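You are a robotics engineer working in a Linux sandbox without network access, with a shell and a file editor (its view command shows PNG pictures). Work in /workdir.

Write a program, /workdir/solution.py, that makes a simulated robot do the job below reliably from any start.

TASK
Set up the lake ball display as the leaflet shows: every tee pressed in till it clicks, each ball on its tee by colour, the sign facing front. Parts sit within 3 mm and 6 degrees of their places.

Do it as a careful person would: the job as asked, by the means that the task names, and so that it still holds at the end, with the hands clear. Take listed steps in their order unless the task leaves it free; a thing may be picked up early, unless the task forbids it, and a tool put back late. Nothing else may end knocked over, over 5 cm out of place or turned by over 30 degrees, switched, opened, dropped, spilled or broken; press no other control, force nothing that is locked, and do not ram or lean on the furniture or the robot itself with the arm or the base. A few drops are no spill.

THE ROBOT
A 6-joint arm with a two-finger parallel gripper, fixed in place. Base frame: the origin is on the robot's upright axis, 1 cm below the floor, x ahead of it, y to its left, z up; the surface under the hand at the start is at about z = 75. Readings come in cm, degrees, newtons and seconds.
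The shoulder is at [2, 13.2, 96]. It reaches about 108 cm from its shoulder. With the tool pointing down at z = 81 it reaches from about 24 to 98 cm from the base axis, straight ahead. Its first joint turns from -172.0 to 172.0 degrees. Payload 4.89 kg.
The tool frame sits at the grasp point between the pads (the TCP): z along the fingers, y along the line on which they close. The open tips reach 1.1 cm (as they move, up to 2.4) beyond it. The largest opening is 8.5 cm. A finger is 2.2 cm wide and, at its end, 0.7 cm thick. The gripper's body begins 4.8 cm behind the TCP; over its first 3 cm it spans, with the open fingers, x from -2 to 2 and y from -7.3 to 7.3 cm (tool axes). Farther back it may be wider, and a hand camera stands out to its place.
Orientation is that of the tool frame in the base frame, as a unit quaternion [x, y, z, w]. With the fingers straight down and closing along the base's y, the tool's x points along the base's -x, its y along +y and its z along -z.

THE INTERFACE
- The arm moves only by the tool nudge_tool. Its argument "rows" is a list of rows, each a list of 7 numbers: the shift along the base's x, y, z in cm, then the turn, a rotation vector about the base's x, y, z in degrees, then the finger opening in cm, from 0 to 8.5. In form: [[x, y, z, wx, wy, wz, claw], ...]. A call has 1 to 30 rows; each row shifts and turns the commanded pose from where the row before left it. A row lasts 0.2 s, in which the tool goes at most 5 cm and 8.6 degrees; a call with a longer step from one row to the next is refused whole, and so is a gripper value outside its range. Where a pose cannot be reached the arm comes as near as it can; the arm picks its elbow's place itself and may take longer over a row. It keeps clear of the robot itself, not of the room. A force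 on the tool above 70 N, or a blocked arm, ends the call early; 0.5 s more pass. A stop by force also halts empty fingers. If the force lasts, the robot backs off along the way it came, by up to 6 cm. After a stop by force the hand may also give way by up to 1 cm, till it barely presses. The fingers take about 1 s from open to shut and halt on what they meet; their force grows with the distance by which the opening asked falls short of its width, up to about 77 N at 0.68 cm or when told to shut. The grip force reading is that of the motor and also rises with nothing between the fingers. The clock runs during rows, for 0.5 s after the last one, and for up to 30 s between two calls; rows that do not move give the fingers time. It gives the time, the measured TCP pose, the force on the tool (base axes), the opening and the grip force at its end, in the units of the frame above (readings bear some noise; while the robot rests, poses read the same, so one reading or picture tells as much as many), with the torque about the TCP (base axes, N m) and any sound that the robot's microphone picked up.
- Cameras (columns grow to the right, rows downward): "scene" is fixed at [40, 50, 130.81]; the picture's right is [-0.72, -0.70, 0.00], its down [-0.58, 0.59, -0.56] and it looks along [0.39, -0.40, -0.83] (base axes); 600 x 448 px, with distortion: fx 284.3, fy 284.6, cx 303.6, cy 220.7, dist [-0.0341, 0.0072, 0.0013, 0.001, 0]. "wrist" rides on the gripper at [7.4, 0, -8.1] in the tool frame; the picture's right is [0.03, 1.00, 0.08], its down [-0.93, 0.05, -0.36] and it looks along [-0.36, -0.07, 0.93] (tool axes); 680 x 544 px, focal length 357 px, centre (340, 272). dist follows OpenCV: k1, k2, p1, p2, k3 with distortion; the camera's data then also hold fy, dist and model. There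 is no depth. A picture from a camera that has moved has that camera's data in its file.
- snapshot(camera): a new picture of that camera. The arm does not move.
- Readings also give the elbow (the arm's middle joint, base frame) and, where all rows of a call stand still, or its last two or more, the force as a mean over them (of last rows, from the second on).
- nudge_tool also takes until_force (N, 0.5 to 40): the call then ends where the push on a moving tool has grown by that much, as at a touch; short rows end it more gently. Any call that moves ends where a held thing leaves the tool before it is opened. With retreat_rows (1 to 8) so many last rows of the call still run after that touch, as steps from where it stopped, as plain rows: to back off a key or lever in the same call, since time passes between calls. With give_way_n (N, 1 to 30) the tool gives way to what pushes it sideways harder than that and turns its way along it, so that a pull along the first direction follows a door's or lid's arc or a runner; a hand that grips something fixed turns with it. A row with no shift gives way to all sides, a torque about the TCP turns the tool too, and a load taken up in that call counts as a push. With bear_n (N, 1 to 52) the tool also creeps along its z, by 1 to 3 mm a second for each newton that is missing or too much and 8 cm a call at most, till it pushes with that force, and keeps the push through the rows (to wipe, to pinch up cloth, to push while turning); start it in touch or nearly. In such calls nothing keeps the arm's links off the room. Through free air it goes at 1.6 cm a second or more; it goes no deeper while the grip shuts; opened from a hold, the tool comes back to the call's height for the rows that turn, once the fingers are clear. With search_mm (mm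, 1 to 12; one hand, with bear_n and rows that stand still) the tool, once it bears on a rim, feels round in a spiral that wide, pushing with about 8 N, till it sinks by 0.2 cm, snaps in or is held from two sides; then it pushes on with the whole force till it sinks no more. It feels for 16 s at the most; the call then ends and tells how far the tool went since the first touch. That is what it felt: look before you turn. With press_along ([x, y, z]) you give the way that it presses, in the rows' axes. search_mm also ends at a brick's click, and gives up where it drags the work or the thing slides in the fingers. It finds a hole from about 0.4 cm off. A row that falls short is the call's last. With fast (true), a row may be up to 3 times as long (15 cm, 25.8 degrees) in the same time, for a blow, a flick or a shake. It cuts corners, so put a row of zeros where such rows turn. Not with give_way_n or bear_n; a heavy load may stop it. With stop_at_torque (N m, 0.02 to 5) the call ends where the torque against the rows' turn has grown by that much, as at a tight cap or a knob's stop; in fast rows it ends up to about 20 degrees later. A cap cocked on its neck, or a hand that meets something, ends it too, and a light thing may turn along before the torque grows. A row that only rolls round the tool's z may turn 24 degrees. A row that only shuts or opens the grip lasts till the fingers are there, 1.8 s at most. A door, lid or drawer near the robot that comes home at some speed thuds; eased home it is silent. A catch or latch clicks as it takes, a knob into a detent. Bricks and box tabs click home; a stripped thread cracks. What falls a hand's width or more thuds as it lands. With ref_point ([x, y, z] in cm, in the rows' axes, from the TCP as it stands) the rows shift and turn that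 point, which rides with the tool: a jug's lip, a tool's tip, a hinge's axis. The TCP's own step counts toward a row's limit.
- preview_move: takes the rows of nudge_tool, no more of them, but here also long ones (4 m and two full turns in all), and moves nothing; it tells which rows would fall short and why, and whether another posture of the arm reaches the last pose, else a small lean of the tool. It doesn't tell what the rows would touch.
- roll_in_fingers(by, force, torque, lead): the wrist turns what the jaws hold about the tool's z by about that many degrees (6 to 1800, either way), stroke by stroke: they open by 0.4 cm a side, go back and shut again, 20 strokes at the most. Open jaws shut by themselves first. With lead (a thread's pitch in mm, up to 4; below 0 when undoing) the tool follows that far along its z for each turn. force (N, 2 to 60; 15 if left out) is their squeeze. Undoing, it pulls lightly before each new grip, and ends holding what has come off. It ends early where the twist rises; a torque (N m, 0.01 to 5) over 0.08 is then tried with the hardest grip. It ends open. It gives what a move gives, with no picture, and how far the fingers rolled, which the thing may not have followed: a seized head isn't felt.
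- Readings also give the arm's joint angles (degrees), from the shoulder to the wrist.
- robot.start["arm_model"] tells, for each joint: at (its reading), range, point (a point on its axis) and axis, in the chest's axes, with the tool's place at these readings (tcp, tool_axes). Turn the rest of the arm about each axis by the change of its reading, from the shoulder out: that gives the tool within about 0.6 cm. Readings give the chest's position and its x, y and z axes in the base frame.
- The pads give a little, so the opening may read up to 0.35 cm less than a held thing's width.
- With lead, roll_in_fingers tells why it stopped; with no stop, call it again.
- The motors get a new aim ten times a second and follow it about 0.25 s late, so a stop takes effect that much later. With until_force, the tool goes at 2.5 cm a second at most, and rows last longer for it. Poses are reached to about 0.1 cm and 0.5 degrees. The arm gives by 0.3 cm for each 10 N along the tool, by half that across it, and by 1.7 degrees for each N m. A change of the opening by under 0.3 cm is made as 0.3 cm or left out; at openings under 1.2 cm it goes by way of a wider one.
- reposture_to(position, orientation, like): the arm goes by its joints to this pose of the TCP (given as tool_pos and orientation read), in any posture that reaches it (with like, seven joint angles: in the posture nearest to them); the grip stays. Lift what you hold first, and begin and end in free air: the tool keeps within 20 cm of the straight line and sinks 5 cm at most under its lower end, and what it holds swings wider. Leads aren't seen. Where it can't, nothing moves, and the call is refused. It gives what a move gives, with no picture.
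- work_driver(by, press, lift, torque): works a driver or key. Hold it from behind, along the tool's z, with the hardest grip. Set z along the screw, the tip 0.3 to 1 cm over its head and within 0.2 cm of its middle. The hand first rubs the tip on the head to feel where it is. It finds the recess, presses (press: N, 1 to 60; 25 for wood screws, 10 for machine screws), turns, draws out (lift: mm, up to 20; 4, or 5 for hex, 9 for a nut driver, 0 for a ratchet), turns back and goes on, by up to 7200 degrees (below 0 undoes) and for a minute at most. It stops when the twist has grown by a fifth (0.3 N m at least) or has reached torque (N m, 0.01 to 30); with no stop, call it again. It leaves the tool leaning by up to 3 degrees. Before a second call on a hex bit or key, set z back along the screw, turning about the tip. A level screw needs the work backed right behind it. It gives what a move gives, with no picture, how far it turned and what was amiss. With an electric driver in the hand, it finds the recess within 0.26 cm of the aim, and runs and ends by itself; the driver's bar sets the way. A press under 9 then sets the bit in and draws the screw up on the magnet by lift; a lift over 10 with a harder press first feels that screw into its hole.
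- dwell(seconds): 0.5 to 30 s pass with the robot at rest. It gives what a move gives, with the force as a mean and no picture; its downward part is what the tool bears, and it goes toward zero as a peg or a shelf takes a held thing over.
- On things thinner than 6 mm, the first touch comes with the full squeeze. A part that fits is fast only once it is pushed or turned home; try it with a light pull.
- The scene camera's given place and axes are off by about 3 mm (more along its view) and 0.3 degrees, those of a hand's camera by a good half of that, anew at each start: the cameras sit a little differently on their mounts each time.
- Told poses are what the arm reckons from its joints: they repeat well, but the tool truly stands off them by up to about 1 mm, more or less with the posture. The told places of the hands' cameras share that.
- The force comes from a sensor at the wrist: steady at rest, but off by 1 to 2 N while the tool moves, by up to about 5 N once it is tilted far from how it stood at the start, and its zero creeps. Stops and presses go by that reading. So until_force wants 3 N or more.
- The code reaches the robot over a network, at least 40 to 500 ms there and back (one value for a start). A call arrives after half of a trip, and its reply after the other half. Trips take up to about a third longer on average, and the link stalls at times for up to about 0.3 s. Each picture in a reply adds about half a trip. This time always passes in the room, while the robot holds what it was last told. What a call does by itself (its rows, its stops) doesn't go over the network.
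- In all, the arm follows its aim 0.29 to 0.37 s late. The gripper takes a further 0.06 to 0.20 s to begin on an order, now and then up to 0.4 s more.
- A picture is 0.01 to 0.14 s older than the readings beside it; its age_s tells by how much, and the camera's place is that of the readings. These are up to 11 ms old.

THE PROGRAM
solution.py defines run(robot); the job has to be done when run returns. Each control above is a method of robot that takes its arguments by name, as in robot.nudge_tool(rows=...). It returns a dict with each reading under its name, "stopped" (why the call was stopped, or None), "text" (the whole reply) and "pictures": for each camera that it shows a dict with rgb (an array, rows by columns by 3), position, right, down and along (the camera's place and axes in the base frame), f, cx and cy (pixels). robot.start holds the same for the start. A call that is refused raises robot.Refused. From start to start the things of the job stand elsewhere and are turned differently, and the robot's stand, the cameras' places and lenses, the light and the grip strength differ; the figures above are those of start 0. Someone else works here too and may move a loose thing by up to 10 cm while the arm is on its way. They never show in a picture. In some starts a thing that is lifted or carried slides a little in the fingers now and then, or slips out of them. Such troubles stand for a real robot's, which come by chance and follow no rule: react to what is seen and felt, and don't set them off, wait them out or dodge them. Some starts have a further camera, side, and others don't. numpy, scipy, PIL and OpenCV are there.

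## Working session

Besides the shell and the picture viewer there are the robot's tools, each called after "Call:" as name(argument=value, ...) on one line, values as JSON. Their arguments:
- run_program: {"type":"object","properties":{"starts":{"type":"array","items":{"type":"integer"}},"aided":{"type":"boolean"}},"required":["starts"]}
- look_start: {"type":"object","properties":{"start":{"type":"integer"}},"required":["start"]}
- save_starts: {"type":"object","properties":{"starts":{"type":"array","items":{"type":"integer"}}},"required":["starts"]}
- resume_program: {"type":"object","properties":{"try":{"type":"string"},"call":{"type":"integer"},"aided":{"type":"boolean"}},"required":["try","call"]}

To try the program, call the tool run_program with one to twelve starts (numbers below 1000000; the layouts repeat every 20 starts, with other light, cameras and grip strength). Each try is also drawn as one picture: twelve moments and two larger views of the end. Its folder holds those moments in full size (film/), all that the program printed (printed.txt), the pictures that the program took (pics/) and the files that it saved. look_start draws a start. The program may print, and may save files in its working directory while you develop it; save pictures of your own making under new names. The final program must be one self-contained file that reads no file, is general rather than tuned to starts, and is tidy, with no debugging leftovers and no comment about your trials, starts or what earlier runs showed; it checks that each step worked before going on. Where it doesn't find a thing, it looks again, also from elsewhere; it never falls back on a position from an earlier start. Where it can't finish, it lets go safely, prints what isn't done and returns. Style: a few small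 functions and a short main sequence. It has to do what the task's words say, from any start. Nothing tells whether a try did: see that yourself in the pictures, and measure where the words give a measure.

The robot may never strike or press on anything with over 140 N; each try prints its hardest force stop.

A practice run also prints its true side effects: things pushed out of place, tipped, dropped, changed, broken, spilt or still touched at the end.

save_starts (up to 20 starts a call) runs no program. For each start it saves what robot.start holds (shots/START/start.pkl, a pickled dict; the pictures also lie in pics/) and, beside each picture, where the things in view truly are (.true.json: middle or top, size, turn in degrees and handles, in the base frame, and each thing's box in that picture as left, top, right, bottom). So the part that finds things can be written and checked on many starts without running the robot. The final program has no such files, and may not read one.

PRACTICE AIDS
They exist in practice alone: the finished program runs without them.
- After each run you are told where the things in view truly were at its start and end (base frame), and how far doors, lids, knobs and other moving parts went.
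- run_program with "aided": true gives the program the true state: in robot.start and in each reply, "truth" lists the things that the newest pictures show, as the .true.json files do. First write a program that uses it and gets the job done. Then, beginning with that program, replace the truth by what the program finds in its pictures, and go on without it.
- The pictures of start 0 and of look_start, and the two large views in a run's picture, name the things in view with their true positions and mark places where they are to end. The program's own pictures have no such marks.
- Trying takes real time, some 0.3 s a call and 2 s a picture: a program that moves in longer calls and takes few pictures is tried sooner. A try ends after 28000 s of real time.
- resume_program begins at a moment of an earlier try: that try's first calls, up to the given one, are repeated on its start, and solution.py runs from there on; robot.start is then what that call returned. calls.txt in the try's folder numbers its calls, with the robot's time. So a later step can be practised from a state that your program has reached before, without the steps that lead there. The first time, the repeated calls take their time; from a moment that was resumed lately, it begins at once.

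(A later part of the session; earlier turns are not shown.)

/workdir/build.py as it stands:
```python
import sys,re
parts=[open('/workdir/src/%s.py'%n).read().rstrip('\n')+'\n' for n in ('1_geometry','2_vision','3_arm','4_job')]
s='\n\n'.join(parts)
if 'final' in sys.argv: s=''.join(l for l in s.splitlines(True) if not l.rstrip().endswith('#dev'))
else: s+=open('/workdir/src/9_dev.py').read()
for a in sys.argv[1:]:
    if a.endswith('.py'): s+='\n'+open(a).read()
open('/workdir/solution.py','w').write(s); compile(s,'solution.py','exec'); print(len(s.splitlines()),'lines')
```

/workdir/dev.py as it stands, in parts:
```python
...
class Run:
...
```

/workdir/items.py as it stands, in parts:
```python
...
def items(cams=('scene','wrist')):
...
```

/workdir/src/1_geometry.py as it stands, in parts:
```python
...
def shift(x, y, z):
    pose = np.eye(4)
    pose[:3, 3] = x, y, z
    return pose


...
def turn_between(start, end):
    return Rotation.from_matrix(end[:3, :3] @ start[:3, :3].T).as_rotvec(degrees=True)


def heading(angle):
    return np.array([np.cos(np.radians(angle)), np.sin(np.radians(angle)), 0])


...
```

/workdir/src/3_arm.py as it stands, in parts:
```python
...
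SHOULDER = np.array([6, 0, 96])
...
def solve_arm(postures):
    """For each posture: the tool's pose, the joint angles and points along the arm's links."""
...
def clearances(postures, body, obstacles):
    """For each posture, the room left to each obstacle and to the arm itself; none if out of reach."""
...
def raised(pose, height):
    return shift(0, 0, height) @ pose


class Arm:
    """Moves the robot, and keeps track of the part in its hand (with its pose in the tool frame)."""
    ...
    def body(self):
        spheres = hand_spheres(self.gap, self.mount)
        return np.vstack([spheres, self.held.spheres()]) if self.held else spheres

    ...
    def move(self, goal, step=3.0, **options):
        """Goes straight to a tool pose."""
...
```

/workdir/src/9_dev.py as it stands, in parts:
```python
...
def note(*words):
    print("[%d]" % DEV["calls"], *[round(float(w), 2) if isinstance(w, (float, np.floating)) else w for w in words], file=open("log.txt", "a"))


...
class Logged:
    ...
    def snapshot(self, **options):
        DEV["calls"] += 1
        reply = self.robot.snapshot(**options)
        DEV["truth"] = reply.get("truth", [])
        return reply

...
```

View /workdir/v/a.png

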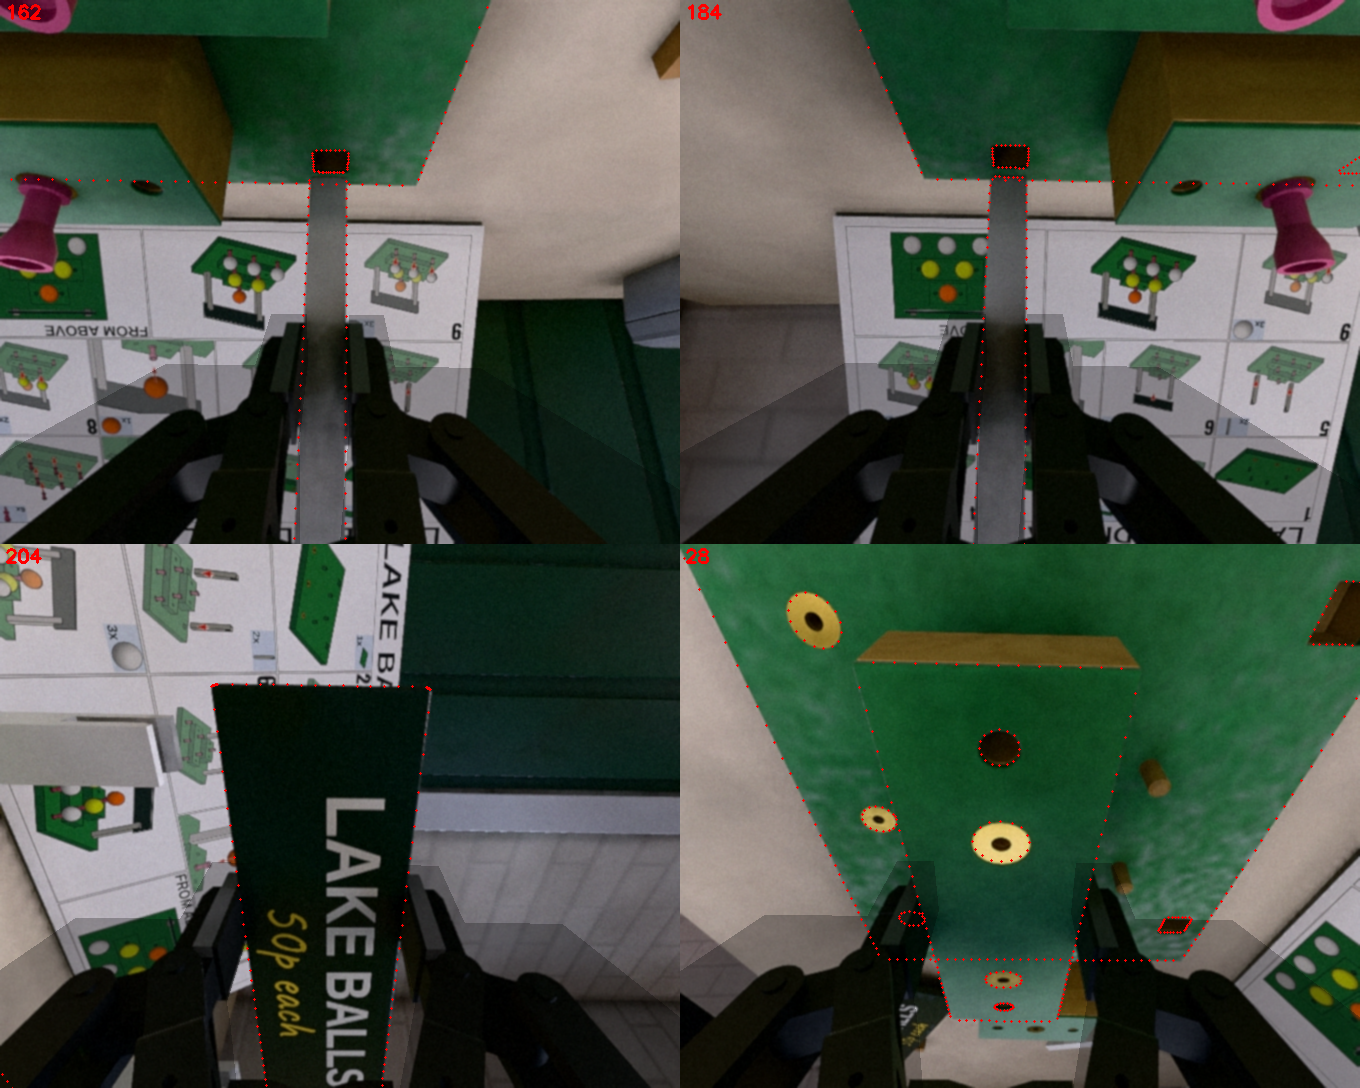

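```bash
cd /workdir && cat > x1.py <<'E'
def run(robot):
    L = Logged(robot); L.start = dict(robot.start); L.start["pictures"] = robot.snapshot(camera="wrist")["pictures"]
    arm = Arm(L); sign = arm.gap > 5.4; arm.claw = arm.gap - .8
    top = arm.tool; bx, by = heading(-89), heading(1)
    for name, d in ((("y", by),) if sign else (("x", bx), ("y", by))):
        out = []
        for o in (0, .07, -.07, .14, -.14, .21, -.21, .28, -.28, .36, -.36)[:11 if sign else 9]:
            p = shift(*d * o) @ top
            arm.move(raised(p, -1.1), step=.5); at = arm.tool
            arm.move(raised(p, -2.4), step=.08, until_force=4)
            e = (arm.tool - top)[:3, 3]
            out.append((o, (at - top)[:3, 3] @ d, e @ bx, e @ by, e[2] + 1.5, *arm.reading["wrist_force"]))
            arm.move(raised(arm.tool, -1.1 - e[2]), step=.5)
        note(name, "\n", np.array(sorted(out)))
E
python build.py x1.py; grep -E "^(178|179|180|181|182) " runs/011_start8/moves.txt | cut -c1-420; grep -A8 "grip sign" runs/011_start{1,4,6,7,8,9,10}/printed.txt | grep -E "grip|in hand|touch|searched|!!" | cut -c1-220
```

```text
1291 lines
178 t 339.9 n 19 [-0.09  0.01 -2.26] claw 0.7 {'until_force': 4} -> [38.59, 5.1, 85.2] F [0.0, 0.3, 1.1] M [-0.02, -0.05, 0.03] gap 1.48 74.5 stopped in row 3: the force on the tool changed by as much as was asked; the commanded pose now lies on the row's line, as far along as the tool got
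179 t 357.3 n 8 [0. 0. 0.] claw 0.7 {'bear_n': 25, 'press_along': [0, 0, -1], 'search_mm': 4} -> [38.67, 5.13, 85.16] F [-1.1, 0.9, 10.2] M [-0.28, 0.06, -0.02] gap 1.48 74.7 the tool went since the first touch: [0.08, 0.0, -0.04]
180 t 358.3 n 1 [0.   0.   0.34] claw 0.7  -> [38.66, 5.14, 85.26] F [0.4, 0.8, 0.2] M [-0.05, 0.0, -0.03] gap 1.48 74.1
181 t 360.7 n 8 [0. 0. 0.] claw 0.7 {'bear_n': 25, 'press_along': [0, 0, -1]} -> [38.67, 5.26, 85.12] F [-5.0, 2.1, 23.0] M [-0.49, 0.12, -0.05] gap 1.48 74.8
182 t 361.7 n 1 [0.   0.   0.88] claw 0.7  -> [38.68, 5.13, 85.28] F [-0.2, 0.5, 0.3] M [-0.01, -0.05, 0.02] gap 1.48 74.9
runs/011_start1/printed.txt:[245] grip sign 5.32 [ 1.24 -1.25  0.  ] [-0.26  0.97 -0.  ] [  41.56  -14.35   76.57   13.5    83.4  -154.41]
runs/011_start1/printed.txt-[254] in hand 0.95 [-0.08 -0.04 -0.  ] [ 0.14 -0.02 -0.23]
runs/011_start1/printed.txt-[256] touch [ 0.01 -0.05 -0.07] [-3.4, -4.6, 1.2]
runs/011_start1/printed.txt-[261] grip ball 1.68 [ 0.   -0.    1.15] [-0.  0. -1.] [61.48 45.86 77.96 -0.   90.   88.85]
runs/011_start4/printed.txt:[208] grip sign 4.11 [ 1.26 -1.3   0.  ] [-0.26  0.97 -0.  ] [ 50.15  -9.33  77.05  -1.83 104.89 -97.1 ]
runs/011_start4/printed.txt-[216] in hand 0.73 [-0.03 -0.02  0.12] [ 0.08 -0.01 -0.08]
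runs/011_start4/printed.txt-[218] touch [-0.04 -0.03  2.27] [1.7, -0.6, 2.9]
runs/011_start4/printed.txt-[219] !! the tool went since the first touch: [-0.04, 0.03, -2.27] stopped in row 8: it sank and bears again, or is held from two sides; the commanded pose is now the measured one
runs/011_start4/printed.txt-[220] searched [-0.06 -0.01 -0.05] [2.1, -0.4, 1.9]
runs/011_start6/printed.txt:[186] grip sign 4.03 [-1.23 -1.22  0.  ] [ 0.26  0.97 -0.  ] [ 47.84  -5.79  77.05   0.35  75.   -91.34]
runs/011_start6/printed.txt-[195] in hand 0.88 [-0.02  0.03  0.11] [-0.03 -0.27 -0.02]
runs/011_start6/printed.txt-[197] touch [0.11 0.06 0.09] [-3.7, 1.0, 5.0]
runs/011_start6/printed.txt-[202] grip ball 3.64 [-0.    0.    1.13] [ 0. -0. -1.] [  67.35   56.65   78.37    0.     90.   -101.51]
runs/011_start7/printed.txt:[195] grip sign 3.4 [-3.   -1.08  0.  ] [ 0.  1. -0.] [35.91 -6.75 77.4   0.   90.   41.96]
runs/011_start7/printed.txt-[203] in hand 0.83 [-0.22  0.04 -0.04] [-0.14  0.15 -0.46]
runs/011_start7/printed.txt-[205] touch [-0.02  0.02  2.13] [0.1, -0.7, 3.6]
runs/011_start7/printed.txt-[207] searched [-0.    0.09  2.16] [-0.6, -1.1, 1.2]
runs/011_start7/printed.txt-[211] !! the wrist leant on something, up to 46 N stops so far: 1 stopped in row 5: the arm was blocked; the commanded pose is now the measured one
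runs/011_start8/printed.txt:[189] grip sign 4.72 [-0.49 -1.37  0.  ] [ 0.5   0.87 -0.  ] [ 36.23 -15.33  77.16  28.05  78.91  19.85]
runs/011_start8/printed.txt-[197] in hand 0.54 [-0.28 -0.1   0.06] [ 0.4  -0.63 -0.1 ]
runs/011_start8/printed.txt-[199] touch [0.03 0.02 2.4 ] [0.7, 1.1, 3.5]
runs/011_start8/printed.txt-[201] searched [-0.13 -0.29  2.36] [0.5, 1.0, 4.0]
runs/011_start8/printed.txt-[204] !! heard: thud
runs/011_start9/printed.txt:[206] grip sign 6.1 [-1.24 -1.25  0.  ] [ 0.26  0.97 -0.  ] [50.81 -1.04 76.48  0.93 75.03 86.41]
runs/011_start9/printed.txt-[214] in hand 0.77 [-0.1   0.01  0.1 ] [-0.07  0.18  0.2 ]
runs/011_start9/printed.txt-[216] touch [-0.04  0.01  2.41] [2.8, 1.5, 0.4]
runs/011_start9/printed.txt-[218] searched [ 0.33 -0.33  2.36] [2.9, 2.2, 2.4]
runs/011_start10/printed.txt:[260] grip sign 4.68 [ 3.   -1.06  0.  ] [ 0.  1. -0.] [ 36.14 -16.2   77.46   0.    90.    30.23]
runs/011_start10/printed.txt-[269] in hand 0.86 [-0.25 -0.01  0.08] [-0.    0.36  0.05]
runs/011_start10/printed.txt-[271] touch [ 0.05 -0.02 -0.03] [-4.3, -1.5, 0.5]
runs/011_start10/printed.txt-[276] grip ball 2.69 [-0.15 -0.26  1.12] [ 0.13  0.22 -0.97] [ 51.83  49.43  78.9  166.54 -83.31 -25.97]
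```

Call:
resume_program(try="011_start2", call=203)

```text
start 2: the program ran to its end; ended at 515 s after 34 calls; force stops 0; side effects: stall sign is still touched; picture: runs/013_start2/film.png
truly, at the start (base frame, cm): display base middle [51.9, 20.5, 76.9], turned -89.0 degrees; long step middle [32.3, 13.7, 76.1], turned -84.0 degrees; tall step middle [52.9, 0.3, 77.2], turned 177.0 degrees; sample ball middle [43.6, 56.3, 77.9], turned -80.0 degrees; sample ball middle [51.3, 51.0, 77.9], turned -55.0 degrees; sample ball middle [46.0, 43.3, 77.9], turned -30.0 degrees; sample ball middle [44.8, 49.8, 77.9], turned -5.0 degrees; sample ball middle [52.5, 44.5, 77.9], turned 20.0 degrees; sample ball middle [50.1, 57.5, 77.9], turned 45.0 degrees; sign post middle [62.7, -12.0, 75.8], turned -72.0 degrees; sign post middle [56.7, -6.8, 75.8], turned -63.0 degrees; price sign middle [39.8, -9.7, 76.5], turned 66.0 degrees; castle tee middle [31.3, 51.7, 77.4], turned -121.0 degrees; castle tee middle [31.2, 47.5, 77.4], turned -86.0 degrees; castle tee middle [31.2, 43.3, 77.4], turned -62.0 degrees; castle tee middle [35.7, 51.6, 77.4], turned -54.0 degrees
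truly, at the end (base frame, cm): display base middle [52.0, 20.5, 76.9], turned -89.0 degrees; long step middle [50.2, 20.5, 78.5], turned -89.0 degrees; tall step middle [56.0, 20.6, 79.6], turned -89.0 degrees; sample ball middle [43.6, 56.3, 77.9], turned -80.0 degrees; sample ball middle [51.3, 51.0, 77.9], turned -55.0 degrees; sample ball middle [46.0, 43.3, 77.9], turned -30.0 degrees; sample ball middle [44.8, 49.8, 77.9], turned -5.0 degrees; sample ball middle [52.5, 44.5, 77.9], turned 20.0 degrees; sample ball middle [50.1, 57.5, 77.9], turned 45.0 degrees; sign post middle [60.8, 12.2, 83.4], turned 91.0 degrees; sign post middle [60.4, 29.2, 83.4], turned 92.0 degrees; price sign middle [60.3, 20.5, 94.4], turned -88.0 degrees; castle tee middle [50.1, 24.5, 80.0], turned -121.0 degrees; castle tee middle [44.5, 20.3, 77.8], turned -54.0 degrees; castle tee middle [44.3, 28.3, 77.8], turned -60.0 degrees; leaflet middle [80.2, 20.2, 88.3], turned -89.0 degrees
```

Call:
resume_program(try="011_start2", call=183)

```text
start 2: the program ran to its end; ended at 493 s after 55 calls; force stops 0; side effects: stall post1 is still touched; picture: runs/014_start2/film.png
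truly, at the start (base frame, cm): display base middle [51.9, 20.5, 76.9], turned -89.0 degrees; long step middle [32.3, 13.7, 76.1], turned -84.0 degrees; tall step middle [52.9, 0.3, 77.2], turned 177.0 degrees; sample ball middle [43.6, 56.3, 77.9], turned -80.0 degrees; sample ball middle [51.3, 51.0, 77.9], turned -55.0 degrees; sample ball middle [46.0, 43.3, 77.9], turned -30.0 degrees; sample ball middle [44.8, 49.8, 77.9], turned -5.0 degrees; sample ball middle [52.5, 44.5, 77.9], turned 20.0 degrees; sample ball middle [50.1, 57.5, 77.9], turned 45.0 degrees; sign post middle [62.7, -12.0, 75.8], turned -72.0 degrees; sign post middle [56.7, -6.8, 75.8], turned -63.0 degrees; price sign middle [39.8, -9.7, 76.5], turned 66.0 degrees; castle tee middle [31.3, 51.7, 77.4], turned -121.0 degrees; castle tee middle [31.2, 47.5, 77.4], turned -86.0 degrees; castle tee middle [31.2, 43.3, 77.4], turned -62.0 degrees; castle tee middle [35.7, 51.6, 77.4], turned -54.0 degrees
truly, at the end (base frame, cm): display base middle [51.9, 20.5, 76.9], turned -89.0 degrees; long step middle [50.1, 20.5, 78.5], turned -89.0 degrees; tall step middle [56.0, 20.5, 79.6], turned -89.0 degrees; sample ball middle [43.6, 56.3, 77.9], turned -80.0 degrees; sample ball middle [51.3, 51.0, 77.9], turned -55.0 degrees; sample ball middle [46.0, 43.3, 77.9], turned -30.0 degrees; sample ball middle [44.8, 49.8, 77.9], turned -5.0 degrees; sample ball middle [52.5, 44.5, 77.9], turned 20.0 degrees; sample ball middle [50.1, 57.5, 77.9], turned 45.0 degrees; sign post middle [60.6, 12.1, 85.2], turned 91.0 degrees; sign post middle [60.4, 29.1, 83.4], turned 91.0 degrees; price sign middle [39.8, -9.7, 76.5], turned 66.0 degrees; castle tee middle [44.6, 12.3, 77.8], turned -163.0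 degrees; castle tee middle [50.2, 16.5, 80.0], turned -129.0 degrees; castle tee middle [50.0, 24.5, 80.0], turned -121.0 degrees; castle tee middle [44.5, 20.3, 77.8], turned -54.0 degrees
```

Call:
resume_program(try="011_start2", call=27)

```text
start 2: the program ran to its end; ended at 164 s after 55 calls; force stops 0; side effects: stall low is still touched; picture: runs/015_start2/film.png
truly, at the start (base frame, cm): display base middle [51.9, 20.5, 76.9], turned -89.0 degrees; long step middle [32.3, 13.7, 76.1], turned -84.0 degrees; tall step middle [52.9, 0.3, 77.2], turned 177.0 degrees; sample ball middle [43.6, 56.3, 77.9], turned -80.0 degrees; sample ball middle [51.3, 51.0, 77.9], turned -55.0 degrees; sample ball middle [46.0, 43.3, 77.9], turned -30.0 degrees; sample ball middle [44.8, 49.8, 77.9], turned -5.0 degrees; sample ball middle [52.5, 44.5, 77.9], turned 20.0 degrees; sample ball middle [50.1, 57.5, 77.9], turned 45.0 degrees; sign post middle [62.7, -12.0, 75.8], turned -72.0 degrees; sign post middle [56.7, -6.8, 75.8], turned -63.0 degrees; price sign middle [39.8, -9.7, 76.5], turned 66.0 degrees; castle tee middle [31.3, 51.7, 77.4], turned -121.0 degrees; castle tee middle [31.2, 47.5, 77.4], turned -86.0 degrees; castle tee middle [31.2, 43.3, 77.4], turned -62.0 degrees; castle tee middle [35.7, 51.6, 77.4], turned -54.0 degrees
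truly, at the end (base frame, cm): display base middle [52.0, 20.5, 76.9], turned -89.0 degrees; long step middle [49.9, 20.6, 80.5], turned -89.0 degrees; tall step middle [52.9, 0.3, 77.2], turned 177.0 degrees; sample ball middle [43.6, 56.3, 77.9], turned -80.0 degrees; sample ball middle [51.3, 51.0, 77.9], turned -55.0 degrees; sample ball middle [46.0, 43.3, 77.9], turned -30.0 degrees; sample ball middle [44.8, 49.8, 77.9], turned -5.0 degrees; sample ball middle [52.5, 44.5, 77.9], turned 20.0 degrees; sample ball middle [50.1, 57.5, 77.9], turned 45.0 degrees; sign post middle [62.7, -12.0, 75.8], turned -72.0 degrees; sign post middle [56.7, -6.8, 75.8], turned -63.0 degrees; price sign middle [39.8, -9.7, 76.5], turned 66.0 degrees; castle tee middle [31.3, 51.7, 77.4], turned -121.0 degrees; castle tee middle [31.2, 47.5, 77.4], turned -86.0 degrees; castle tee middle [31.2, 43.3, 77.4], turned -62.0 degrees; castle tee middle [35.7, 51.6, 77.4], turned -54.0 degrees
```

```bash
cd /workdir && for r in 013 014 015; do echo $r; cat runs/${r}_start2/log.txt; done; head -12 runs/014_start2/moves.txt | cut -c1-250
```

```text
013
[33] y 
 [[-0.36 -0.38  0.01 -0.36 -0.02 -1.1   1.    0.4 ]
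 [-0.28 -0.29 -0.01 -0.31 -0.03 -1.3   0.9   0.5 ]
 [-0.21 -0.21 -0.01 -0.19 -0.01 -1.5   0.9   1.2 ]
 [-0.14 -0.13 -0.   -0.11 -0.02 -1.3   0.7   1.2 ]
 [-0.07 -0.07  0.01 -0.13 -0.92 -1.6   0.6  -0.4 ]
 [ 0.    0.02  0.    0.02 -0.88 -1.6   0.8  -0.5 ]
 [ 0.07  0.11 -0.03  0.06 -0.82 -1.4   0.8  -0.6 ]
 [ 0.14  0.18 -0.05  0.18 -0.83 -1.9   0.9  -0.3 ]
 [ 0.21  0.18  0.01  0.23 -0.16 -1.4   1.2   1.3 ]
 [ 0.28  0.24 -0.01  0.3  -0.18 -1.4   0.6   1.3 ]
 [ 0.36  0.34 -0.    0.36 -0.02 -1.4   0.6   0.8 ]]
014
[27] x 
 [[-0.28 -0.29 -0.27 -0.05  0.29 -1.1  -0.6  -0.1 ]
 [-0.21 -0.13 -0.14  0.01  0.27 -1.   -0.4   0.6 ]
 [-0.14 -0.12 -0.12 -0.02  0.25 -1.   -0.5   0.1 ]
 [-0.07 -0.1  -0.09 -0.01  0.26 -1.   -0.8   0.  ]
 [ 0.    0.01  0.02 -0.01  0.27 -1.   -0.6   0.2 ]
 [ 0.07  0.11  0.12 -0.01  0.26 -0.7   0.   -0.1 ]
 [ 0.14  0.17  0.17 -0.04  0.26 -0.8  -0.3   0.2 ]
 [ 0.21  0.16  0.18 -0.02  0.26 -1.2  -0.4  -0.4 ]
 [ 0.28  0.2   0.25 -0.03  0.29 -0.9  -0.1  -0.3 ]]
[54] y 
 [[-0.28 -0.18 -0.02 -0.29 -0.87  2.5   0.8   0.5 ]
 [-0.21 -0.22 -0.03 -0.19 -0.9  -1.1   0.1  -0.7 ]
 [-0.14 -0.11 -0.   -0.18 -0.88 -1.7  -0.3  -0.3 ]
 [-0.07 -0.02 -0.   -0.16 -0.94 -1.2   0.7  -0.9 ]
 [ 0.    0.03 -0.01  0.    0.23 -0.5  -0.7   0.2 ]
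 [ 0.07  0.11 -0.02  0.05  0.29 -0.5  -0.2   0.1 ]
 [ 0.14  0.15  0.03  0.14  0.26 -1.3  -0.7  -0.1 ]
 [ 0.21  0.23  0.01  0.22  0.27 -0.8   0.    0.4 ]
 [ 0.28  0.25  0.02  0.23  0.26 -0.6   0.1   0.1 ]]
015
[27] x 
 [[-0.28 -0.32 -0.3   0.01 -0.16  0.5  -0.6   0.4 ]
 [-0.21 -0.16 -0.15  0.02 -0.14 -0.3  -0.6   1.3 ]
 [-0.14 -0.05 -0.15  0.02 -0.14 -1.5   1.2   6.  ]
 [-0.07 -0.11 -0.12 -0.01 -0.13  0.   -0.7  -0.9 ]
 [ 0.    0.09  0.07 -0.01 -0.26  0.8  -1.    0.1 ]
 [ 0.07  0.08  0.07  0.03 -0.24 -0.7  -0.7  -0.4 ]
 [ 0.14  0.1   0.16 -0.02 -0.24  0.7  -0.5  -1.4 ]
 [ 0.21  0.15  0.18 -0.   -0.27 -0.2  -0.1   1.  ]
 [ 0.28  0.26  0.19 -0.02 -0.23 -0.2   0.5   0.2 ]]
[54] y 
 [[-0.28 -0.24 -0.01 -0.26 -0.14  0.9  -0.9  -1.2 ]
 [-0.21 -0.19  0.05 -0.11 -0.24  1.1  -1.3  -0.2 ]
 [-0.14 -0.14  0.04 -0.1  -0.23  1.   -1.4  -0.5 ]
 [-0.07 -0.06  0.03 -0.05 -0.21  0.6  -1.5  -0.3 ]
 [ 0.    0.07  0.08 -0.01 -0.23  0.6  -1.8   0.  ]
 [ 0.07 -0.    0.04  0.08 -0.2   0.3  -0.9  -1.1 ]
 [ 0.14  0.12 -0.03  0.2  -0.14  0.   -0.3   1.5 ]
 [ 0.21  0.21  0.03  0.16 -0.17  0.5  -1.2   0.1 ]
 [ 0.28  0.28  0.05  0.23 -0.14  0.3  -0.5   0.  ]]
1 t 405.6 n 3 [ 0.   0.  -1.1] claw 0.8  -> [58.95, 12.04, 86.46] F [-0.7, -0.3, -0.6] M [0.09, -0.09, 0.13] gap 1.6 36.6
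2 t 407.7 n 17 [ 0.01  0.01 -1.3 ] claw 0.8 {'until_force': 4} -> [58.95, 12.03, 86.33] F [-1.0, -0.6, 0.2] M [0.1, -0.11, 0.16] gap 1.6 36.4 stopped in row 6: the force on the tool changed by as much as was asked; the commanded pose now lies on the 
3 t 408.8 n 1 [0.   0.   0.13] claw 0.8  -> [58.94, 12.05, 86.4] F [-1.1, -0.3, -0.4] M [0.09, -0.1, 0.13] gap 1.6 36.4
4 t 409.9 n 1 [ 0.02 -0.07  0.06] claw 0.8  -> [58.97, 11.94, 86.52] F [-0.7, -0.2, -0.8] M [0.08, -0.1, 0.11] gap 1.6 36.3
5 t 412.1 n 18 [-0.01  0.04 -1.36] claw 0.8 {'until_force': 4} -> [58.95, 11.93, 86.32] F [-0.7, 0.0, -0.1] M [0.03, -0.13, 0.08] gap 1.6 36.2 stopped in row 7: the force on the tool changed by as much as was asked; the commanded pose now lies on the
6 t 413.2 n 1 [0.   0.   0.14] claw 0.8  -> [58.94, 11.93, 86.41] F [-1.2, 0.0, -0.6] M [0.05, -0.12, 0.09] gap 1.6 36.6
7 t 414.4 n 1 [0.02 0.19 0.05] claw 0.8  -> [58.97, 12.15, 86.52] F [-1.2, -0.4, -0.7] M [0.09, -0.14, 0.13] gap 1.6 36.3
8 t 416.5 n 18 [-0.01 -0.03 -1.36] claw 0.8 {'until_force': 4} -> [58.95, 12.14, 86.32] F [-1.0, -0.8, 0.0] M [0.13, -0.16, 0.17] gap 1.6 36.0 stopped in row 7: the force on the tool changed by as much as was asked; the commanded pose now lies on the
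9 t 417.6 n 1 [0.   0.   0.14] claw 0.8  -> [58.99, 12.16, 86.41] F [-0.8, -0.9, -0.8] M [0.15, -0.11, 0.18] gap 1.6 36.2
10 t 418.8 n 1 [-0.03 -0.25  0.05] claw 0.8  -> [58.97, 11.88, 86.54] F [-0.5, -0.4, -0.8] M [0.1, -0.08, 0.12] gap 1.6 36.3
11 t 420.9 n 18 [-0.01  0.03 -1.38] claw 0.8 {'until_force': 4} -> [58.92, 11.88, 86.32] F [-0.8, -0.3, 0.2] M [0.09, -0.1, 0.12] gap 1.6 36.2 stopped in row 7: the force on the tool changed by as much as was asked; the commanded pose now lies on the
12 t 422.0 n 1 [0.   0.   0.14] claw 0.8  -> [58.93, 11.87, 86.39] F [-0.7, -0.1, -0.7] M [0.06, -0.09, 0.08] gap 1.6 36.0
```

```bash
cd /workdir && cat > t.py <<'E'
from dev import *
NAME={'sign':'price sign','post':'sign post','tee':'castle tee','ball':'sample ball','long step':'long step','tall step':'tall step'}
rows={}
for d in sorted(glob.glob('runs/011_*')):
    r=Run(d[5:])
    for f in r.fits:
        if not f['held']: continue
        v=r.dev['views'][f['views'][0]]; k=f['thing']['kind']; prior=f['thing']['pose']; T=v['tool']
        c=[t for t in v['truth'] if t['name']==NAME[k]]
        if not rows: print(c)
        if not c: continue
        t=min(c,key=lambda t:norm(np.array(t['middle'])-prior[:3,3]))
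        m=np.array(t['middle'])
        rows.setdefault(k,[]).append((d[14:],f['call'],f['quality'],(m-prior[:3,3])@T[:3,:3],(f['pose']-prior)[:3,3]@T[:3,:3],turn_between(prior,f['pose'])@T[:3,:3]))
for k,R in rows.items():
    A=np.array([x[3] for x in R]);B=np.array([x[4] for x in R]);C=np.array([x[5] for x in R])
    print(k,len(R),'true-prior',np.median(A,0),A.std(0),'meas-prior',np.median(B,0),B.std(0),'true-meas',np.median(A-B,0),(A-B).std(0),'rot',np.median(C,0),C.std(0))
    for x in R:
        if k in('sign',) or norm(x[3])>.27 or norm(x[4])>.27: print('   ',x[0],x[1],round(x[2],2),*x[3:])
E
python t.py
```

```text
[{'name': 'long step', 'centre': [47.3, 10.4, 80.4], 'size': [16.6, 5.1, 2.1], 'yaw': 176.0, 'tilt': 0, 'foot_top_z': [79.3, 81.5]}]Traceback (most recent call last):
  File "/workdir/t.py", line 12, in <module>
    t=min(c,key=lambda t:norm(np.array(t['middle'])-prior[:3,3]))
  File "/workdir/t.py", line 12, in <lambda>
    t=min(c,key=lambda t:norm(np.array(t['middle'])-prior[:3,3]))
                                       ~^^^^^^^^^^
KeyError: 'middle'
```

```bash
cd /workdir && sed -i "s/t\['middle'\]/t['centre']/g" t.py && python t.py
```

```text
[{'name': 'long step', 'centre': [47.3, 10.4, 80.4], 'size': [16.6, 5.1, 2.1], 'yaw': 176.0, 'tilt': 0, 'foot_top_z': [79.3, 81.5]}]
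long step 12 true-prior [ 0.03 -0.   -0.08] [0.04 0.05 0.09] meas-prior [-0.03  0.   -0.01] [0.03 0.04 0.1 ] true-meas [ 0.06  0.01 -0.07] [0.04 0.05 0.03] rot [ 0.03 -0.31 -0.05] [0.25 0.12 0.12]
    13 50 0.84 [ 0.03 -0.04  0.17] [-0.    0.03  0.28] [-0.47 -0.39 -0.11]
tee 60 true-prior [0.01 0.02 0.07] [4.35 7.88 2.26] meas-prior [0.   0.01 0.05] [0.05 0.05 0.04] true-meas [0.02 0.   0.04] [4.35 7.87 2.26] rot [-0.01 -0.03  0.  ] [0.03 0.04 0.01]
    1 101 0.83 [-2.76 -5.46  5.09] [-0.09  0.04  0.05] [-0.03 -0.04 -0.  ]
    1 146 0.85 [5.63 3.82 0.9 ] [0.04 0.01 0.11] [-0.01 -0.09  0.  ]
    10 64 0.89 [-18.    29.22   9.26] [0.04 0.01 0.04] [-0.02 -0.01  0.  ]
    10 109 0.82 [-5.28 -3.82  1.03] [ 0.06 -0.04  0.02] [ 0.02  0.   -0.  ]
    111 94 0.78 [ 5.61 -3.97  0.9 ] [-0.07  0.04  0.09] [-0.02 -0.07 -0.  ]
    13 146 0.87 [5.42 3.9  0.92] [-0.    0.07  0.07] [-0.03 -0.04 -0.  ]
    2 62 0.71 [17.68 28.69  7.91] [0.06 0.01 0.06] [-0.    0.03 -0.  ]
    2 107 0.76 [-5.59 -3.81  0.89] [-0.02 -0.1   0.08] [ 0.05 -0.07 -0.  ]
    4 64 0.79 [-13.14  13.99   7.45] [ 0.01 -0.04  0.03] [-0.01  0.01  0.  ]
    4 94 0.78 [-2.1   7.09  3.08] [0.03 0.01 0.06] [-0.01  0.01  0.  ]
    5 62 0.53 [ 2.17 35.57  7.44] [-0.    0.05  0.08] [-0.02 -0.02  0.  ]
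    6 62 0.86 [ 3.27 25.8   7.91] [-0.04  0.05  0.06] [-0.04 -0.03  0.  ]
    6 122 0.87 [-5.6   3.88  0.85] [0.04 0.   0.05] [-0.02 -0.04  0.  ]
    7 92 0.87 [ 5.35 -3.69  1.12] [ 0.09  0.01 -0.03] [-0.01  0.06 -0.  ]
    7 107 0.78 [5.32 3.7  1.03] [0.07 0.05 0.02] [-0.01  0.06  0.  ]
    9 122 0.76 [5.58 3.89 0.93] [-0.01 -0.06  0.05] [ 0.06 -0.04 -0.  ]
    9 137 0.84 [ 5.51 -3.93  0.96] [ 0.02 -0.07  0.08] [ 0.06 -0.04 -0.  ]
post 20 true-prior [ 0.02 -0.01  0.01] [0.07 0.04 0.16] meas-prior [-0.01 -0.   -0.01] [0.08 0.04 0.04] true-meas [ 0.01 -0.02  0.  ] [0.08 0.05 0.14] rot [ 0.01  0.07 -0.02] [0.15 0.38 0.26]
    8 176 0.81 [-0.09 -0.01  0.67] [-0.15  0.01  0.08] [ 0.18  0.38 -0.29]
sign 8 true-prior [-0.06  0.01  0.02] [0.1  0.04 0.22] meas-prior [-0.11 -0.02  0.09] [0.09 0.04 0.06] true-meas [ 0.01  0.02 -0.08] [0.09 0.05 0.22] rot [ 0.04 -0.01 -0.09] [0.21 0.28 0.19]
    1 254 0.95 [-0.07 -0.06  0.03] [-0.08 -0.04 -0.  ] [ 0.14 -0.02 -0.23]
    10 269 0.86 [-0.05  0.03  0.02] [-0.25 -0.01  0.08] [-0.    0.36  0.05]
    2 204 0.71 [-0.14 -0.03 -0.02] [-0.12 -0.04  0.14] [ 0.49 -0.05 -0.21]
    4 216 0.73 [-0.02  0.03  0.04] [-0.03 -0.02  0.12] [ 0.08 -0.01 -0.08]
    6 195 0.88 [-0.01 -0.05  0.01] [-0.02  0.03  0.11] [-0.03 -0.27 -0.02]
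    7 203 0.83 [-0.06  0.05 -0.13] [-0.22  0.04 -0.04] [-0.14  0.15 -0.46]
    8 197 0.54 [-0.3   0.01  0.61] [-0.28 -0.1   0.06] [ 0.4  -0.63 -0.1 ]
    9 214 0.77 [ 0.07  0.02 -0.1 ] [-0.1   0.01  0.1 ] [-0.07  0.18  0.2 ]
ball 46 true-prior [-0.    0.01  0.02] [0.06 0.04 0.12] meas-prior [-0.04 -0.01  0.04] [0.08 0.03 0.08] true-meas [ 0.04  0.01 -0.03] [0.08 0.04 0.09] rot [ 0.  0. -0.] [0. 0. 0.]
    1 270 0.07 [-0.01  0.02  0.08] [-0.37 -0.   -0.12] [ 0.  0. -0.]
    8 253 0.75 [-0.06  0.02 -0.22] [-0.06  0.   -0.27] [ 0. -0. -0.]
    9 245 0.6 [-0.06  0.01 -0.64] [-0.33 -0.02 -0.17] [ 0. -0.  0.]
tall step 11 true-prior [ 0.08  0.04 -0.13] [0.08 0.05 0.05] meas-prior [ 0.01 -0.01 -0.01] [0.07 0.03 0.04] true-meas [ 0.06  0.01 -0.14] [0.07 0.06 0.05] rot [ 0.01 -0.47 -0.03] [0.09 0.2  0.13]
    3 43 0.81 [ 0.23  0.04 -0.14] [ 0.11 -0.03 -0.02] [ 0.01 -0.4   0.28]
```

```bash
cd /workdir && grep -l "slipped" runs/01[01]*/printed.txt; for f in $(grep -l "slipped" runs/011*/printed.txt); do d=$(dirname $f); grep -B4 -A3 "slipped" $f | cut -c1-200; n=$(grep "slipped" $f | head -1 | sed 's/\[\([0-9]*\)\].*/\1/'); grep -E "^($((n-2))|$((n-1))|$n) " $d/moves.txt | cut -c1-300; done; grep -h -B1 -A1 "robot's body" runs/011_start[35]/moves.txt | cut -c1-520 | head -8; grep -E "^21[789] " runs/011_start2/moves.txt | cut -c1-520
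```

```text
runs/011_start111/printed.txt
runs/011_start13/printed.txt
[256] grip sign 4.47 [ 2.24 -1.25  0.  ] [-0.26  0.97 -0.  ] [  51.65  -23.71   77.16    8.3    77.46 -123.91]
[259] relook 1.0 [ 0.02  0.02 -0.02] -0.02
[261] gap 5.47 5.47 [-0.3, -0.4, 0.2]
[263] !! stopped in row 5: the held thing left the tool; the commanded pose is now the measured one
[263] SETBACK sign 0 it slipped out of the fingers
[276] stock si WYWWYOte 
[280] examined sign 0  []
[280] SETBACK sign 0 it is not to be seen
261 t 535.7 n 2 [0. 0. 0.] claw 4.67  -> [51.74, -23.68, 77.12] F [-0.3, -0.4, 0.2] M [0.04, -0.05, 0.01] gap 5.47 19.3
262 t 537.7 n 6 [0. 0. 5.] claw 4.67  -> [51.73, -23.68, 82.12] F [-0.4, 0.0, -0.9] M [0.03, -0.07, -0.01] gap 5.47 19.6
263 t 540.1 n 30 [ 6.21 11.07 21.45] claw 4.67  -> [51.71, -23.65, 99.64] F [-0.4, -0.5, -0.5] M [0.12, -0.08, 0.0] gap 4.61 0.0 stopped in row 5: the held thing left the tool; the commanded pose is now the measured one
[21] grip long step 3.09 [-0.    0.    1.57] [ 0.  0. -1.] [ 76.33 -29.93  75.53   0.    90.    -9.56]
[24] relook 0.72 [-0.01  0.02  0.02] 0.03
[26] gap 4.95 4.94 [0.2, -0.2, 0.1]
[27] !! stopped in row 6: the held thing left the tool; the commanded pose is now the measured one
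[27] SETBACK long step 0 it slipped out of the fingers
[41] stock si lo ta po po WYWYWOte te te te te te te 
[41] grip long step 2.51 [-0.    0.    1.57] [ 0.  0. -1.] [ 76.14 -29.88  75.53   0.    90.    -5.88]
[45] relook 0.74 [-0.02  0.06  0.03] 0.0
25 t 59.4 n 13 [-0.04 -0.06 -4.99] claw 6.44 {'until_force': 6} -> [76.34, -30.01, 75.53] F [0.2, -0.6, 0.1] M [0.09, 0.04, 0.01] gap 6.45 0.0
26 t 61.1 n 2 [0. 0. 0.] claw 4.14  -> [76.34, -30.01, 75.55] F [0.2, -0.2, 0.1] M [0.04, 0.06, -0.01] gap 4.95 45.6
27 t 62.9 n 6 [0. 0. 5.] claw 4.14  -> [76.29, -29.95, 80.59] F [0.0, -0.2, -0.4] M [0.03, 0.02, -0.02] gap 4.08 0.0 stopped in row 6: the held thing left the tool; the commanded pose is now the measured one
49 t 113.0 n 4 [0.03 0.06 6.  ] claw 6.52  -> [65.51, 22.74, 87.15] F [0.1, 0.1, 0.3] M [0.01, 0.02, -0.01] gap 6.52 0.1
51 t 117.1 n 13 [-45.75   5.33   0.74] claw 6.52  -> [20.75, 27.86, 87.8] F [-0.9, -0.3, -0.7] M [0.08, -0.11, -0.01] gap 6.52 0.2 out of reach, approached as far as the arm can: row 13 (row 13: the arm would meet the robot's body; short by 1.1 cm and 2.0 degrees)
52 t 118.5 n 2 [-0.99  0.21  0.09] claw 6.52  -> [20.83, 27.85, 87.8] F [-0.6, -0.7, -0.6] M [0.14, -0.08, 0.0] gap 6.52 0.0 out of reach, approached as far as the arm can: row 2 (row 2: the arm would meet the robot's body; short by 1.0 cm and 1.0 degrees)
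53 t 119.8 n 2 [-1.07  0.22  0.09] claw 6.52  -> [20.83, 27.85, 87.8] F [-1.0, -0.6, -0.6] M [0.12, -0.14, -0.01] gap 6.52 0.0 out of reach, approached as far as the arm can: row 2 (row 2: the arm would meet the robot's body; short by 1.1 cm and 2.0 degrees)
54 t 121.2 n 2 [0. 0. 0.] claw 6.52  -> [20.83, 27.85, 87.81] F [-1.0, -0.6, -0.6] M [0.12, -0.13, -0.01] gap 6.52 0.1
55 t 123.0 n 16 [ 5.6  12.25 32.19] claw 8.5  -> [20.83, 27.85, 87.8] F [-0.5, -0.4, -0.6] M [0.09, -0.06, -0.01] gap 8.52 0.1 out of reach, approached as far as the arm can: row 1 (row 1: the arm would meet the robot's body; short by 3.6 cm and 0.0 degrees)
56 t 124.2 n 16 [ 5.6  12.25 32.2 ] claw 8.5  -> [20.83, 27.85, 87.8] F [-0.8, -0.6, -0.7] M [0.12, -0.12, 0.0] gap 8.52 0.1 out of reach, approached as far as the arm can: row 1 (row 1: the arm would meet the robot's body; short by 3.6 cm and 0.0 degrees)
57 t 125.3 n 16 [ 5.6  12.25 32.2 ] claw 8.5  -> [20.83, 27.85, 87.81] F [-0.6, -0.6, -0.8] M [0.12, -0.1, -0.01] gap 8.52 0.0 out of reach, approached as far as the arm can: row 1 (row 1: the arm would meet the robot's body; short by 3.6 cm and 0.0 degrees)
217 t 483.2 n 6 [0. 0. 5.] claw 3.46  -> [49.94, 57.27, 84.06] F [-1.0, -0.1, -0.6] M [0.02, -0.12, -0.01] gap 4.24 32.6
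218 t 485.0 n 12 [  5.82 -36.89   5.03] claw 3.46  -> [49.87, 57.17, 88.15] F [-0.4, -0.6, -0.7] M [0.1, -0.04, 0.02] gap 4.24 32.5 out of reach, approached as far as the arm can: row 2 (row 2: joint 4 at its end (1 is at the shoulder); short by 1.0 cm and 1.0 degrees)
219 t 488.7 n 11 [  5.89 -36.79   0.94] claw 3.46  -> [55.72, 20.32, 89.07] F [0.0, 0.0, -0.8] M [0.04, 0.03, 0.05] gap 4.24 32.8
```

```bash
cd /workdir && cat > x2.py <<'E'
def run(robot):
    arm = Arm(robot); rng = np.random.default_rng(int(robot.start["joint angles"][0] * 10) % 1000 + int(robot.start["pictures"]["wrist"]["f"])); out = []
    while len(out) < 260:
        r, a = rng.uniform(16, 55) if rng.random() < .8 else rng.uniform(55, 100), rng.uniform(-50, 70)
        p = np.array([*(SHOULDER + r * heading(a))[:2], rng.uniform(77, 125), rng.uniform(-100, 70), rng.uniform(20, 160), rng.uniform(-165, 165)])
        if clearances(p[None], arm.body(), []).min() < 0: continue
        via = np.array([*(SHOULDER + 58 * heading(a))[:2], *p[2:]])
        path = np.vstack([np.linspace(arm.posture, via, 15)[1:], np.linspace(via, p, 17)[1:]])
        if clearances(path, arm.body(), []).min() < 0: continue
        aim, rows = arm.tool, []
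        for tool in solve_arm(path)[0]:
            rows.append([*(tool - aim)[:3, 3].round(2).tolist(), *turn_between(aim, tool).round(2).tolist(), 8.5]); aim = tool
        try: rep = robot.preview_move(rows=rows)
        except robot.Refused as e: rep = dict(text="REFUSED " + str(e))
        out.append((path, {k: v for k, v in rep.items() if k != "pictures"}))
    pickle.dump(out, open("prev.pkl", "wb"))
E
python build.py x2.py
```

```text
1293 lines
```

Call:
run_program(starts=[2,3,5], aided=true)

```text
start 2: the program ran to its end; ended at 82 s after 260 calls; force stops 0; side effects: none; picture: runs/016_start2/film.png
truly, at the start (base frame, cm): display base middle [51.9, 20.5, 76.9], turned -89.0 degrees; long step middle [32.3, 13.7, 76.1], turned -84.0 degrees; tall step middle [52.9, 0.3, 77.2], turned 177.0 degrees; sample ball middle [43.6, 56.3, 77.9], turned -80.0 degrees; sample ball middle [51.3, 51.0, 77.9], turned -55.0 degrees; sample ball middle [46.0, 43.3, 77.9], turned -30.0 degrees; sample ball middle [44.8, 49.8, 77.9], turned -5.0 degrees; sample ball middle [52.5, 44.5, 77.9], turned 20.0 degrees; sample ball middle [50.1, 57.5, 77.9], turned 45.0 degrees; sign post middle [62.7, -12.0, 75.8], turned -72.0 degrees; sign post middle [56.7, -6.8, 75.8], turned -63.0 degrees; price sign middle [39.8, -9.7, 76.5], turned 66.0 degrees; castle tee middle [31.3, 51.7, 77.4], turned -121.0 degrees; castle tee middle [31.2, 47.5, 77.4], turned -86.0 degrees; castle tee middle [31.2, 43.3, 77.4], turned -62.0 degrees; castle tee middle [35.7, 51.6, 77.4], turned -54.0 degrees
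truly, at the end (base frame, cm): display base middle [51.9, 20.5, 76.9], turned -89.0 degrees; long step middle [32.3, 13.7, 76.1], turned -84.0 degrees; tall step middle [52.9, 0.3, 77.2], turned 177.0 degrees; sample ball middle [43.6, 56.3, 77.9], turned -80.0 degrees; sample ball middle [51.3, 51.0, 77.9], turned -55.0 degrees; sample ball middle [46.0, 43.3, 77.9], turned -30.0 degrees; sample ball middle [44.8, 49.8, 77.9], turned -5.0 degrees; sample ball middle [52.5, 44.5, 77.9], turned 20.0 degrees; sample ball middle [50.1, 57.5, 77.9], turned 45.0 degrees; sign post middle [62.7, -12.0, 75.8], turned -72.0 degrees; sign post middle [56.7, -6.8, 75.8], turned -63.0 degrees; price sign middle [39.8, -9.7, 76.5], turned 66.0 degrees; castle tee middle [31.3, 51.7, 77.4], turned -121.0 degrees; castle tee middle [31.2, 47.5, 77.4], turned -86.0 degrees; castle tee middle [31.2, 43.3, 77.4], turned -62.0 degrees; castle tee middle [35.7, 51.6, 77.4], turned -54.0 degrees

start 3: the program ran to its end; ended at 74 s after 260 calls; force stops 0; side effects: none; picture: runs/016_start3/film.png
truly, at the start (base frame, cm): display base middle [64.5, 18.9, 76.7], turned -11.0 degrees; long step middle [82.7, -0.6, 75.9], turned 55.0 degrees; tall step middle [68.7, -5.9, 76.9], turned -65.0 degrees; sample ball middle [58.3, 52.1, 77.6], turned -50.0 degrees; sample ball middle [67.1, 50.3, 77.6], turned -30.0 degrees; sample ball middle [65.6, 41.5, 77.6], turned -11.0 degrees; sample ball middle [62.0, 46.8, 77.6], turned 20.0 degrees; sample ball middle [70.7, 45.1, 77.6], turned 46.0 degrees; sample ball middle [63.4, 55.6, 77.6], turned 69.0 degrees; sign post middle [78.7, -16.4, 75.6], turned -70.0 degrees; sign post middle [81.9, -24.6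, 75.6], turned -84.0 degrees; price sign middle [54.8, -10.2, 76.2], turned 49.0 degrees; castle tee middle [40.9, 44.9, 77.2], turned 116.0 degrees; castle tee middle [43.1, 41.5, 77.2], turned -39.0 degrees; castle tee middle [45.3, 38.1, 77.2], turned 32.0 degrees; castle tee middle [44.4, 47.2, 77.2], turned 110.0 degrees
truly, at the end (base frame, cm): display base middle [64.5, 18.9, 76.7], turned -11.0 degrees; long step middle [82.7, -0.6, 75.9], turned 55.0 degrees; tall step middle [68.7, -5.9, 76.9], turned -65.0 degrees; sample ball middle [58.3, 52.1, 77.6], turned -50.0 degrees; sample ball middle [67.1, 50.3, 77.6], turned -30.0 degrees; sample ball middle [65.6, 41.5, 77.6], turned -11.0 degrees; sample ball middle [62.0, 46.8, 77.6], turned 20.0 degrees; sample ball middle [70.7, 45.1, 77.6], turned 46.0 degrees; sample ball middle [63.4, 55.6, 77.6], turned 69.0 degrees; sign post middle [78.7, -16.4, 75.6], turned -70.0 degrees; sign post middle [81.9, -24.6, 75.6], turned -84.0 degrees; price sign middle [54.8, -10.2, 76.2], turned 49.0 degrees; castle tee middle [40.9, 44.9, 77.2], turned 116.0 degrees; castle tee middle [43.1, 41.5, 77.2], turned -39.0 degrees; castle tee middle [45.3, 38.1, 77.2], turned 32.0 degrees; castle tee middle [44.4, 47.2, 77.2], turned 110.0 degrees

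start 5: the program ran to its end; ended at 35 s after 260 calls; force stops 0; side effects: none; picture: runs/016_start5/film.png
truly, at the start (base frame, cm): display base middle [53.1, 18.5, 76.3], turned -73.0 degrees; long step middle [56.2, -11.1, 75.5], turned -160.0 degrees; tall step middle [33.9, 17.2, 76.6], turned 138.0 degrees; sample ball middle [47.1, 55.5, 77.2], turned -92.0 degrees; sample ball middle [53.4, 48.6, 77.2], turned -67.0 degrees; sample ball middle [46.6, 42.3, 77.2], turned -42.0 degrees; sample ball middle [46.8, 48.9, 77.2], turned -17.0 degrees; sample ball middle [53.2, 42.0, 77.2], turned 8.0 degrees; sample ball middle [53.7, 55.2, 77.2], turned 33.0 degrees; sign post middle [58.3, -22.7, 75.2], turned -79.0 degrees; sign post middle [42.8, -27.6, 75.2], turned -84.0 degrees; price sign middle [36.4, -4.7, 75.9], turned 81.0 degrees; castle tee middle [32.7, 50.7, 76.8], turned 151.0 degrees; castle tee middle [30.6, 47.4, 76.8], turned 162.0 degrees; castle tee middle [28.4, 44.1, 76.8], turned -123.0 degrees; castle tee middle [36.2, 48.5, 76.8], turned 20.0 degrees
truly, at the end (base frame, cm): display base middle [53.1, 18.5, 76.3], turned -73.0 degrees; long step middle [56.2, -11.1, 75.5], turned -160.0 degrees; tall step middle [33.9, 17.2, 76.6], turned 138.0 degrees; sample ball middle [47.1, 55.5, 77.2], turned -92.0 degrees; sample ball middle [53.4, 48.6, 77.2], turned -67.0 degrees; sample ball middle [46.6, 42.3, 77.2], turned -42.0 degrees; sample ball middle [46.8, 48.9, 77.2], turned -17.0 degrees; sample ball middle [53.2, 42.0, 77.2], turned 8.0 degrees; sample ball middle [53.7, 55.2, 77.2], turned 33.0 degrees; sign post middle [58.3, -22.7, 75.2], turned -79.0 degrees; sign post middle [42.8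, -27.6, 75.2], turned -84.0 degrees; price sign middle [36.4, -4.7, 75.9], turned 81.0 degrees; castle tee middle [32.7, 50.7, 76.8], turned 151.0 degrees; castle tee middle [30.6, 47.4, 76.8], turned 162.0 degrees; castle tee middle [28.4, 44.1, 76.8], turned -123.0 degrees; castle tee middle [36.2, 48.5, 76.8], turned 20.0 degrees
```

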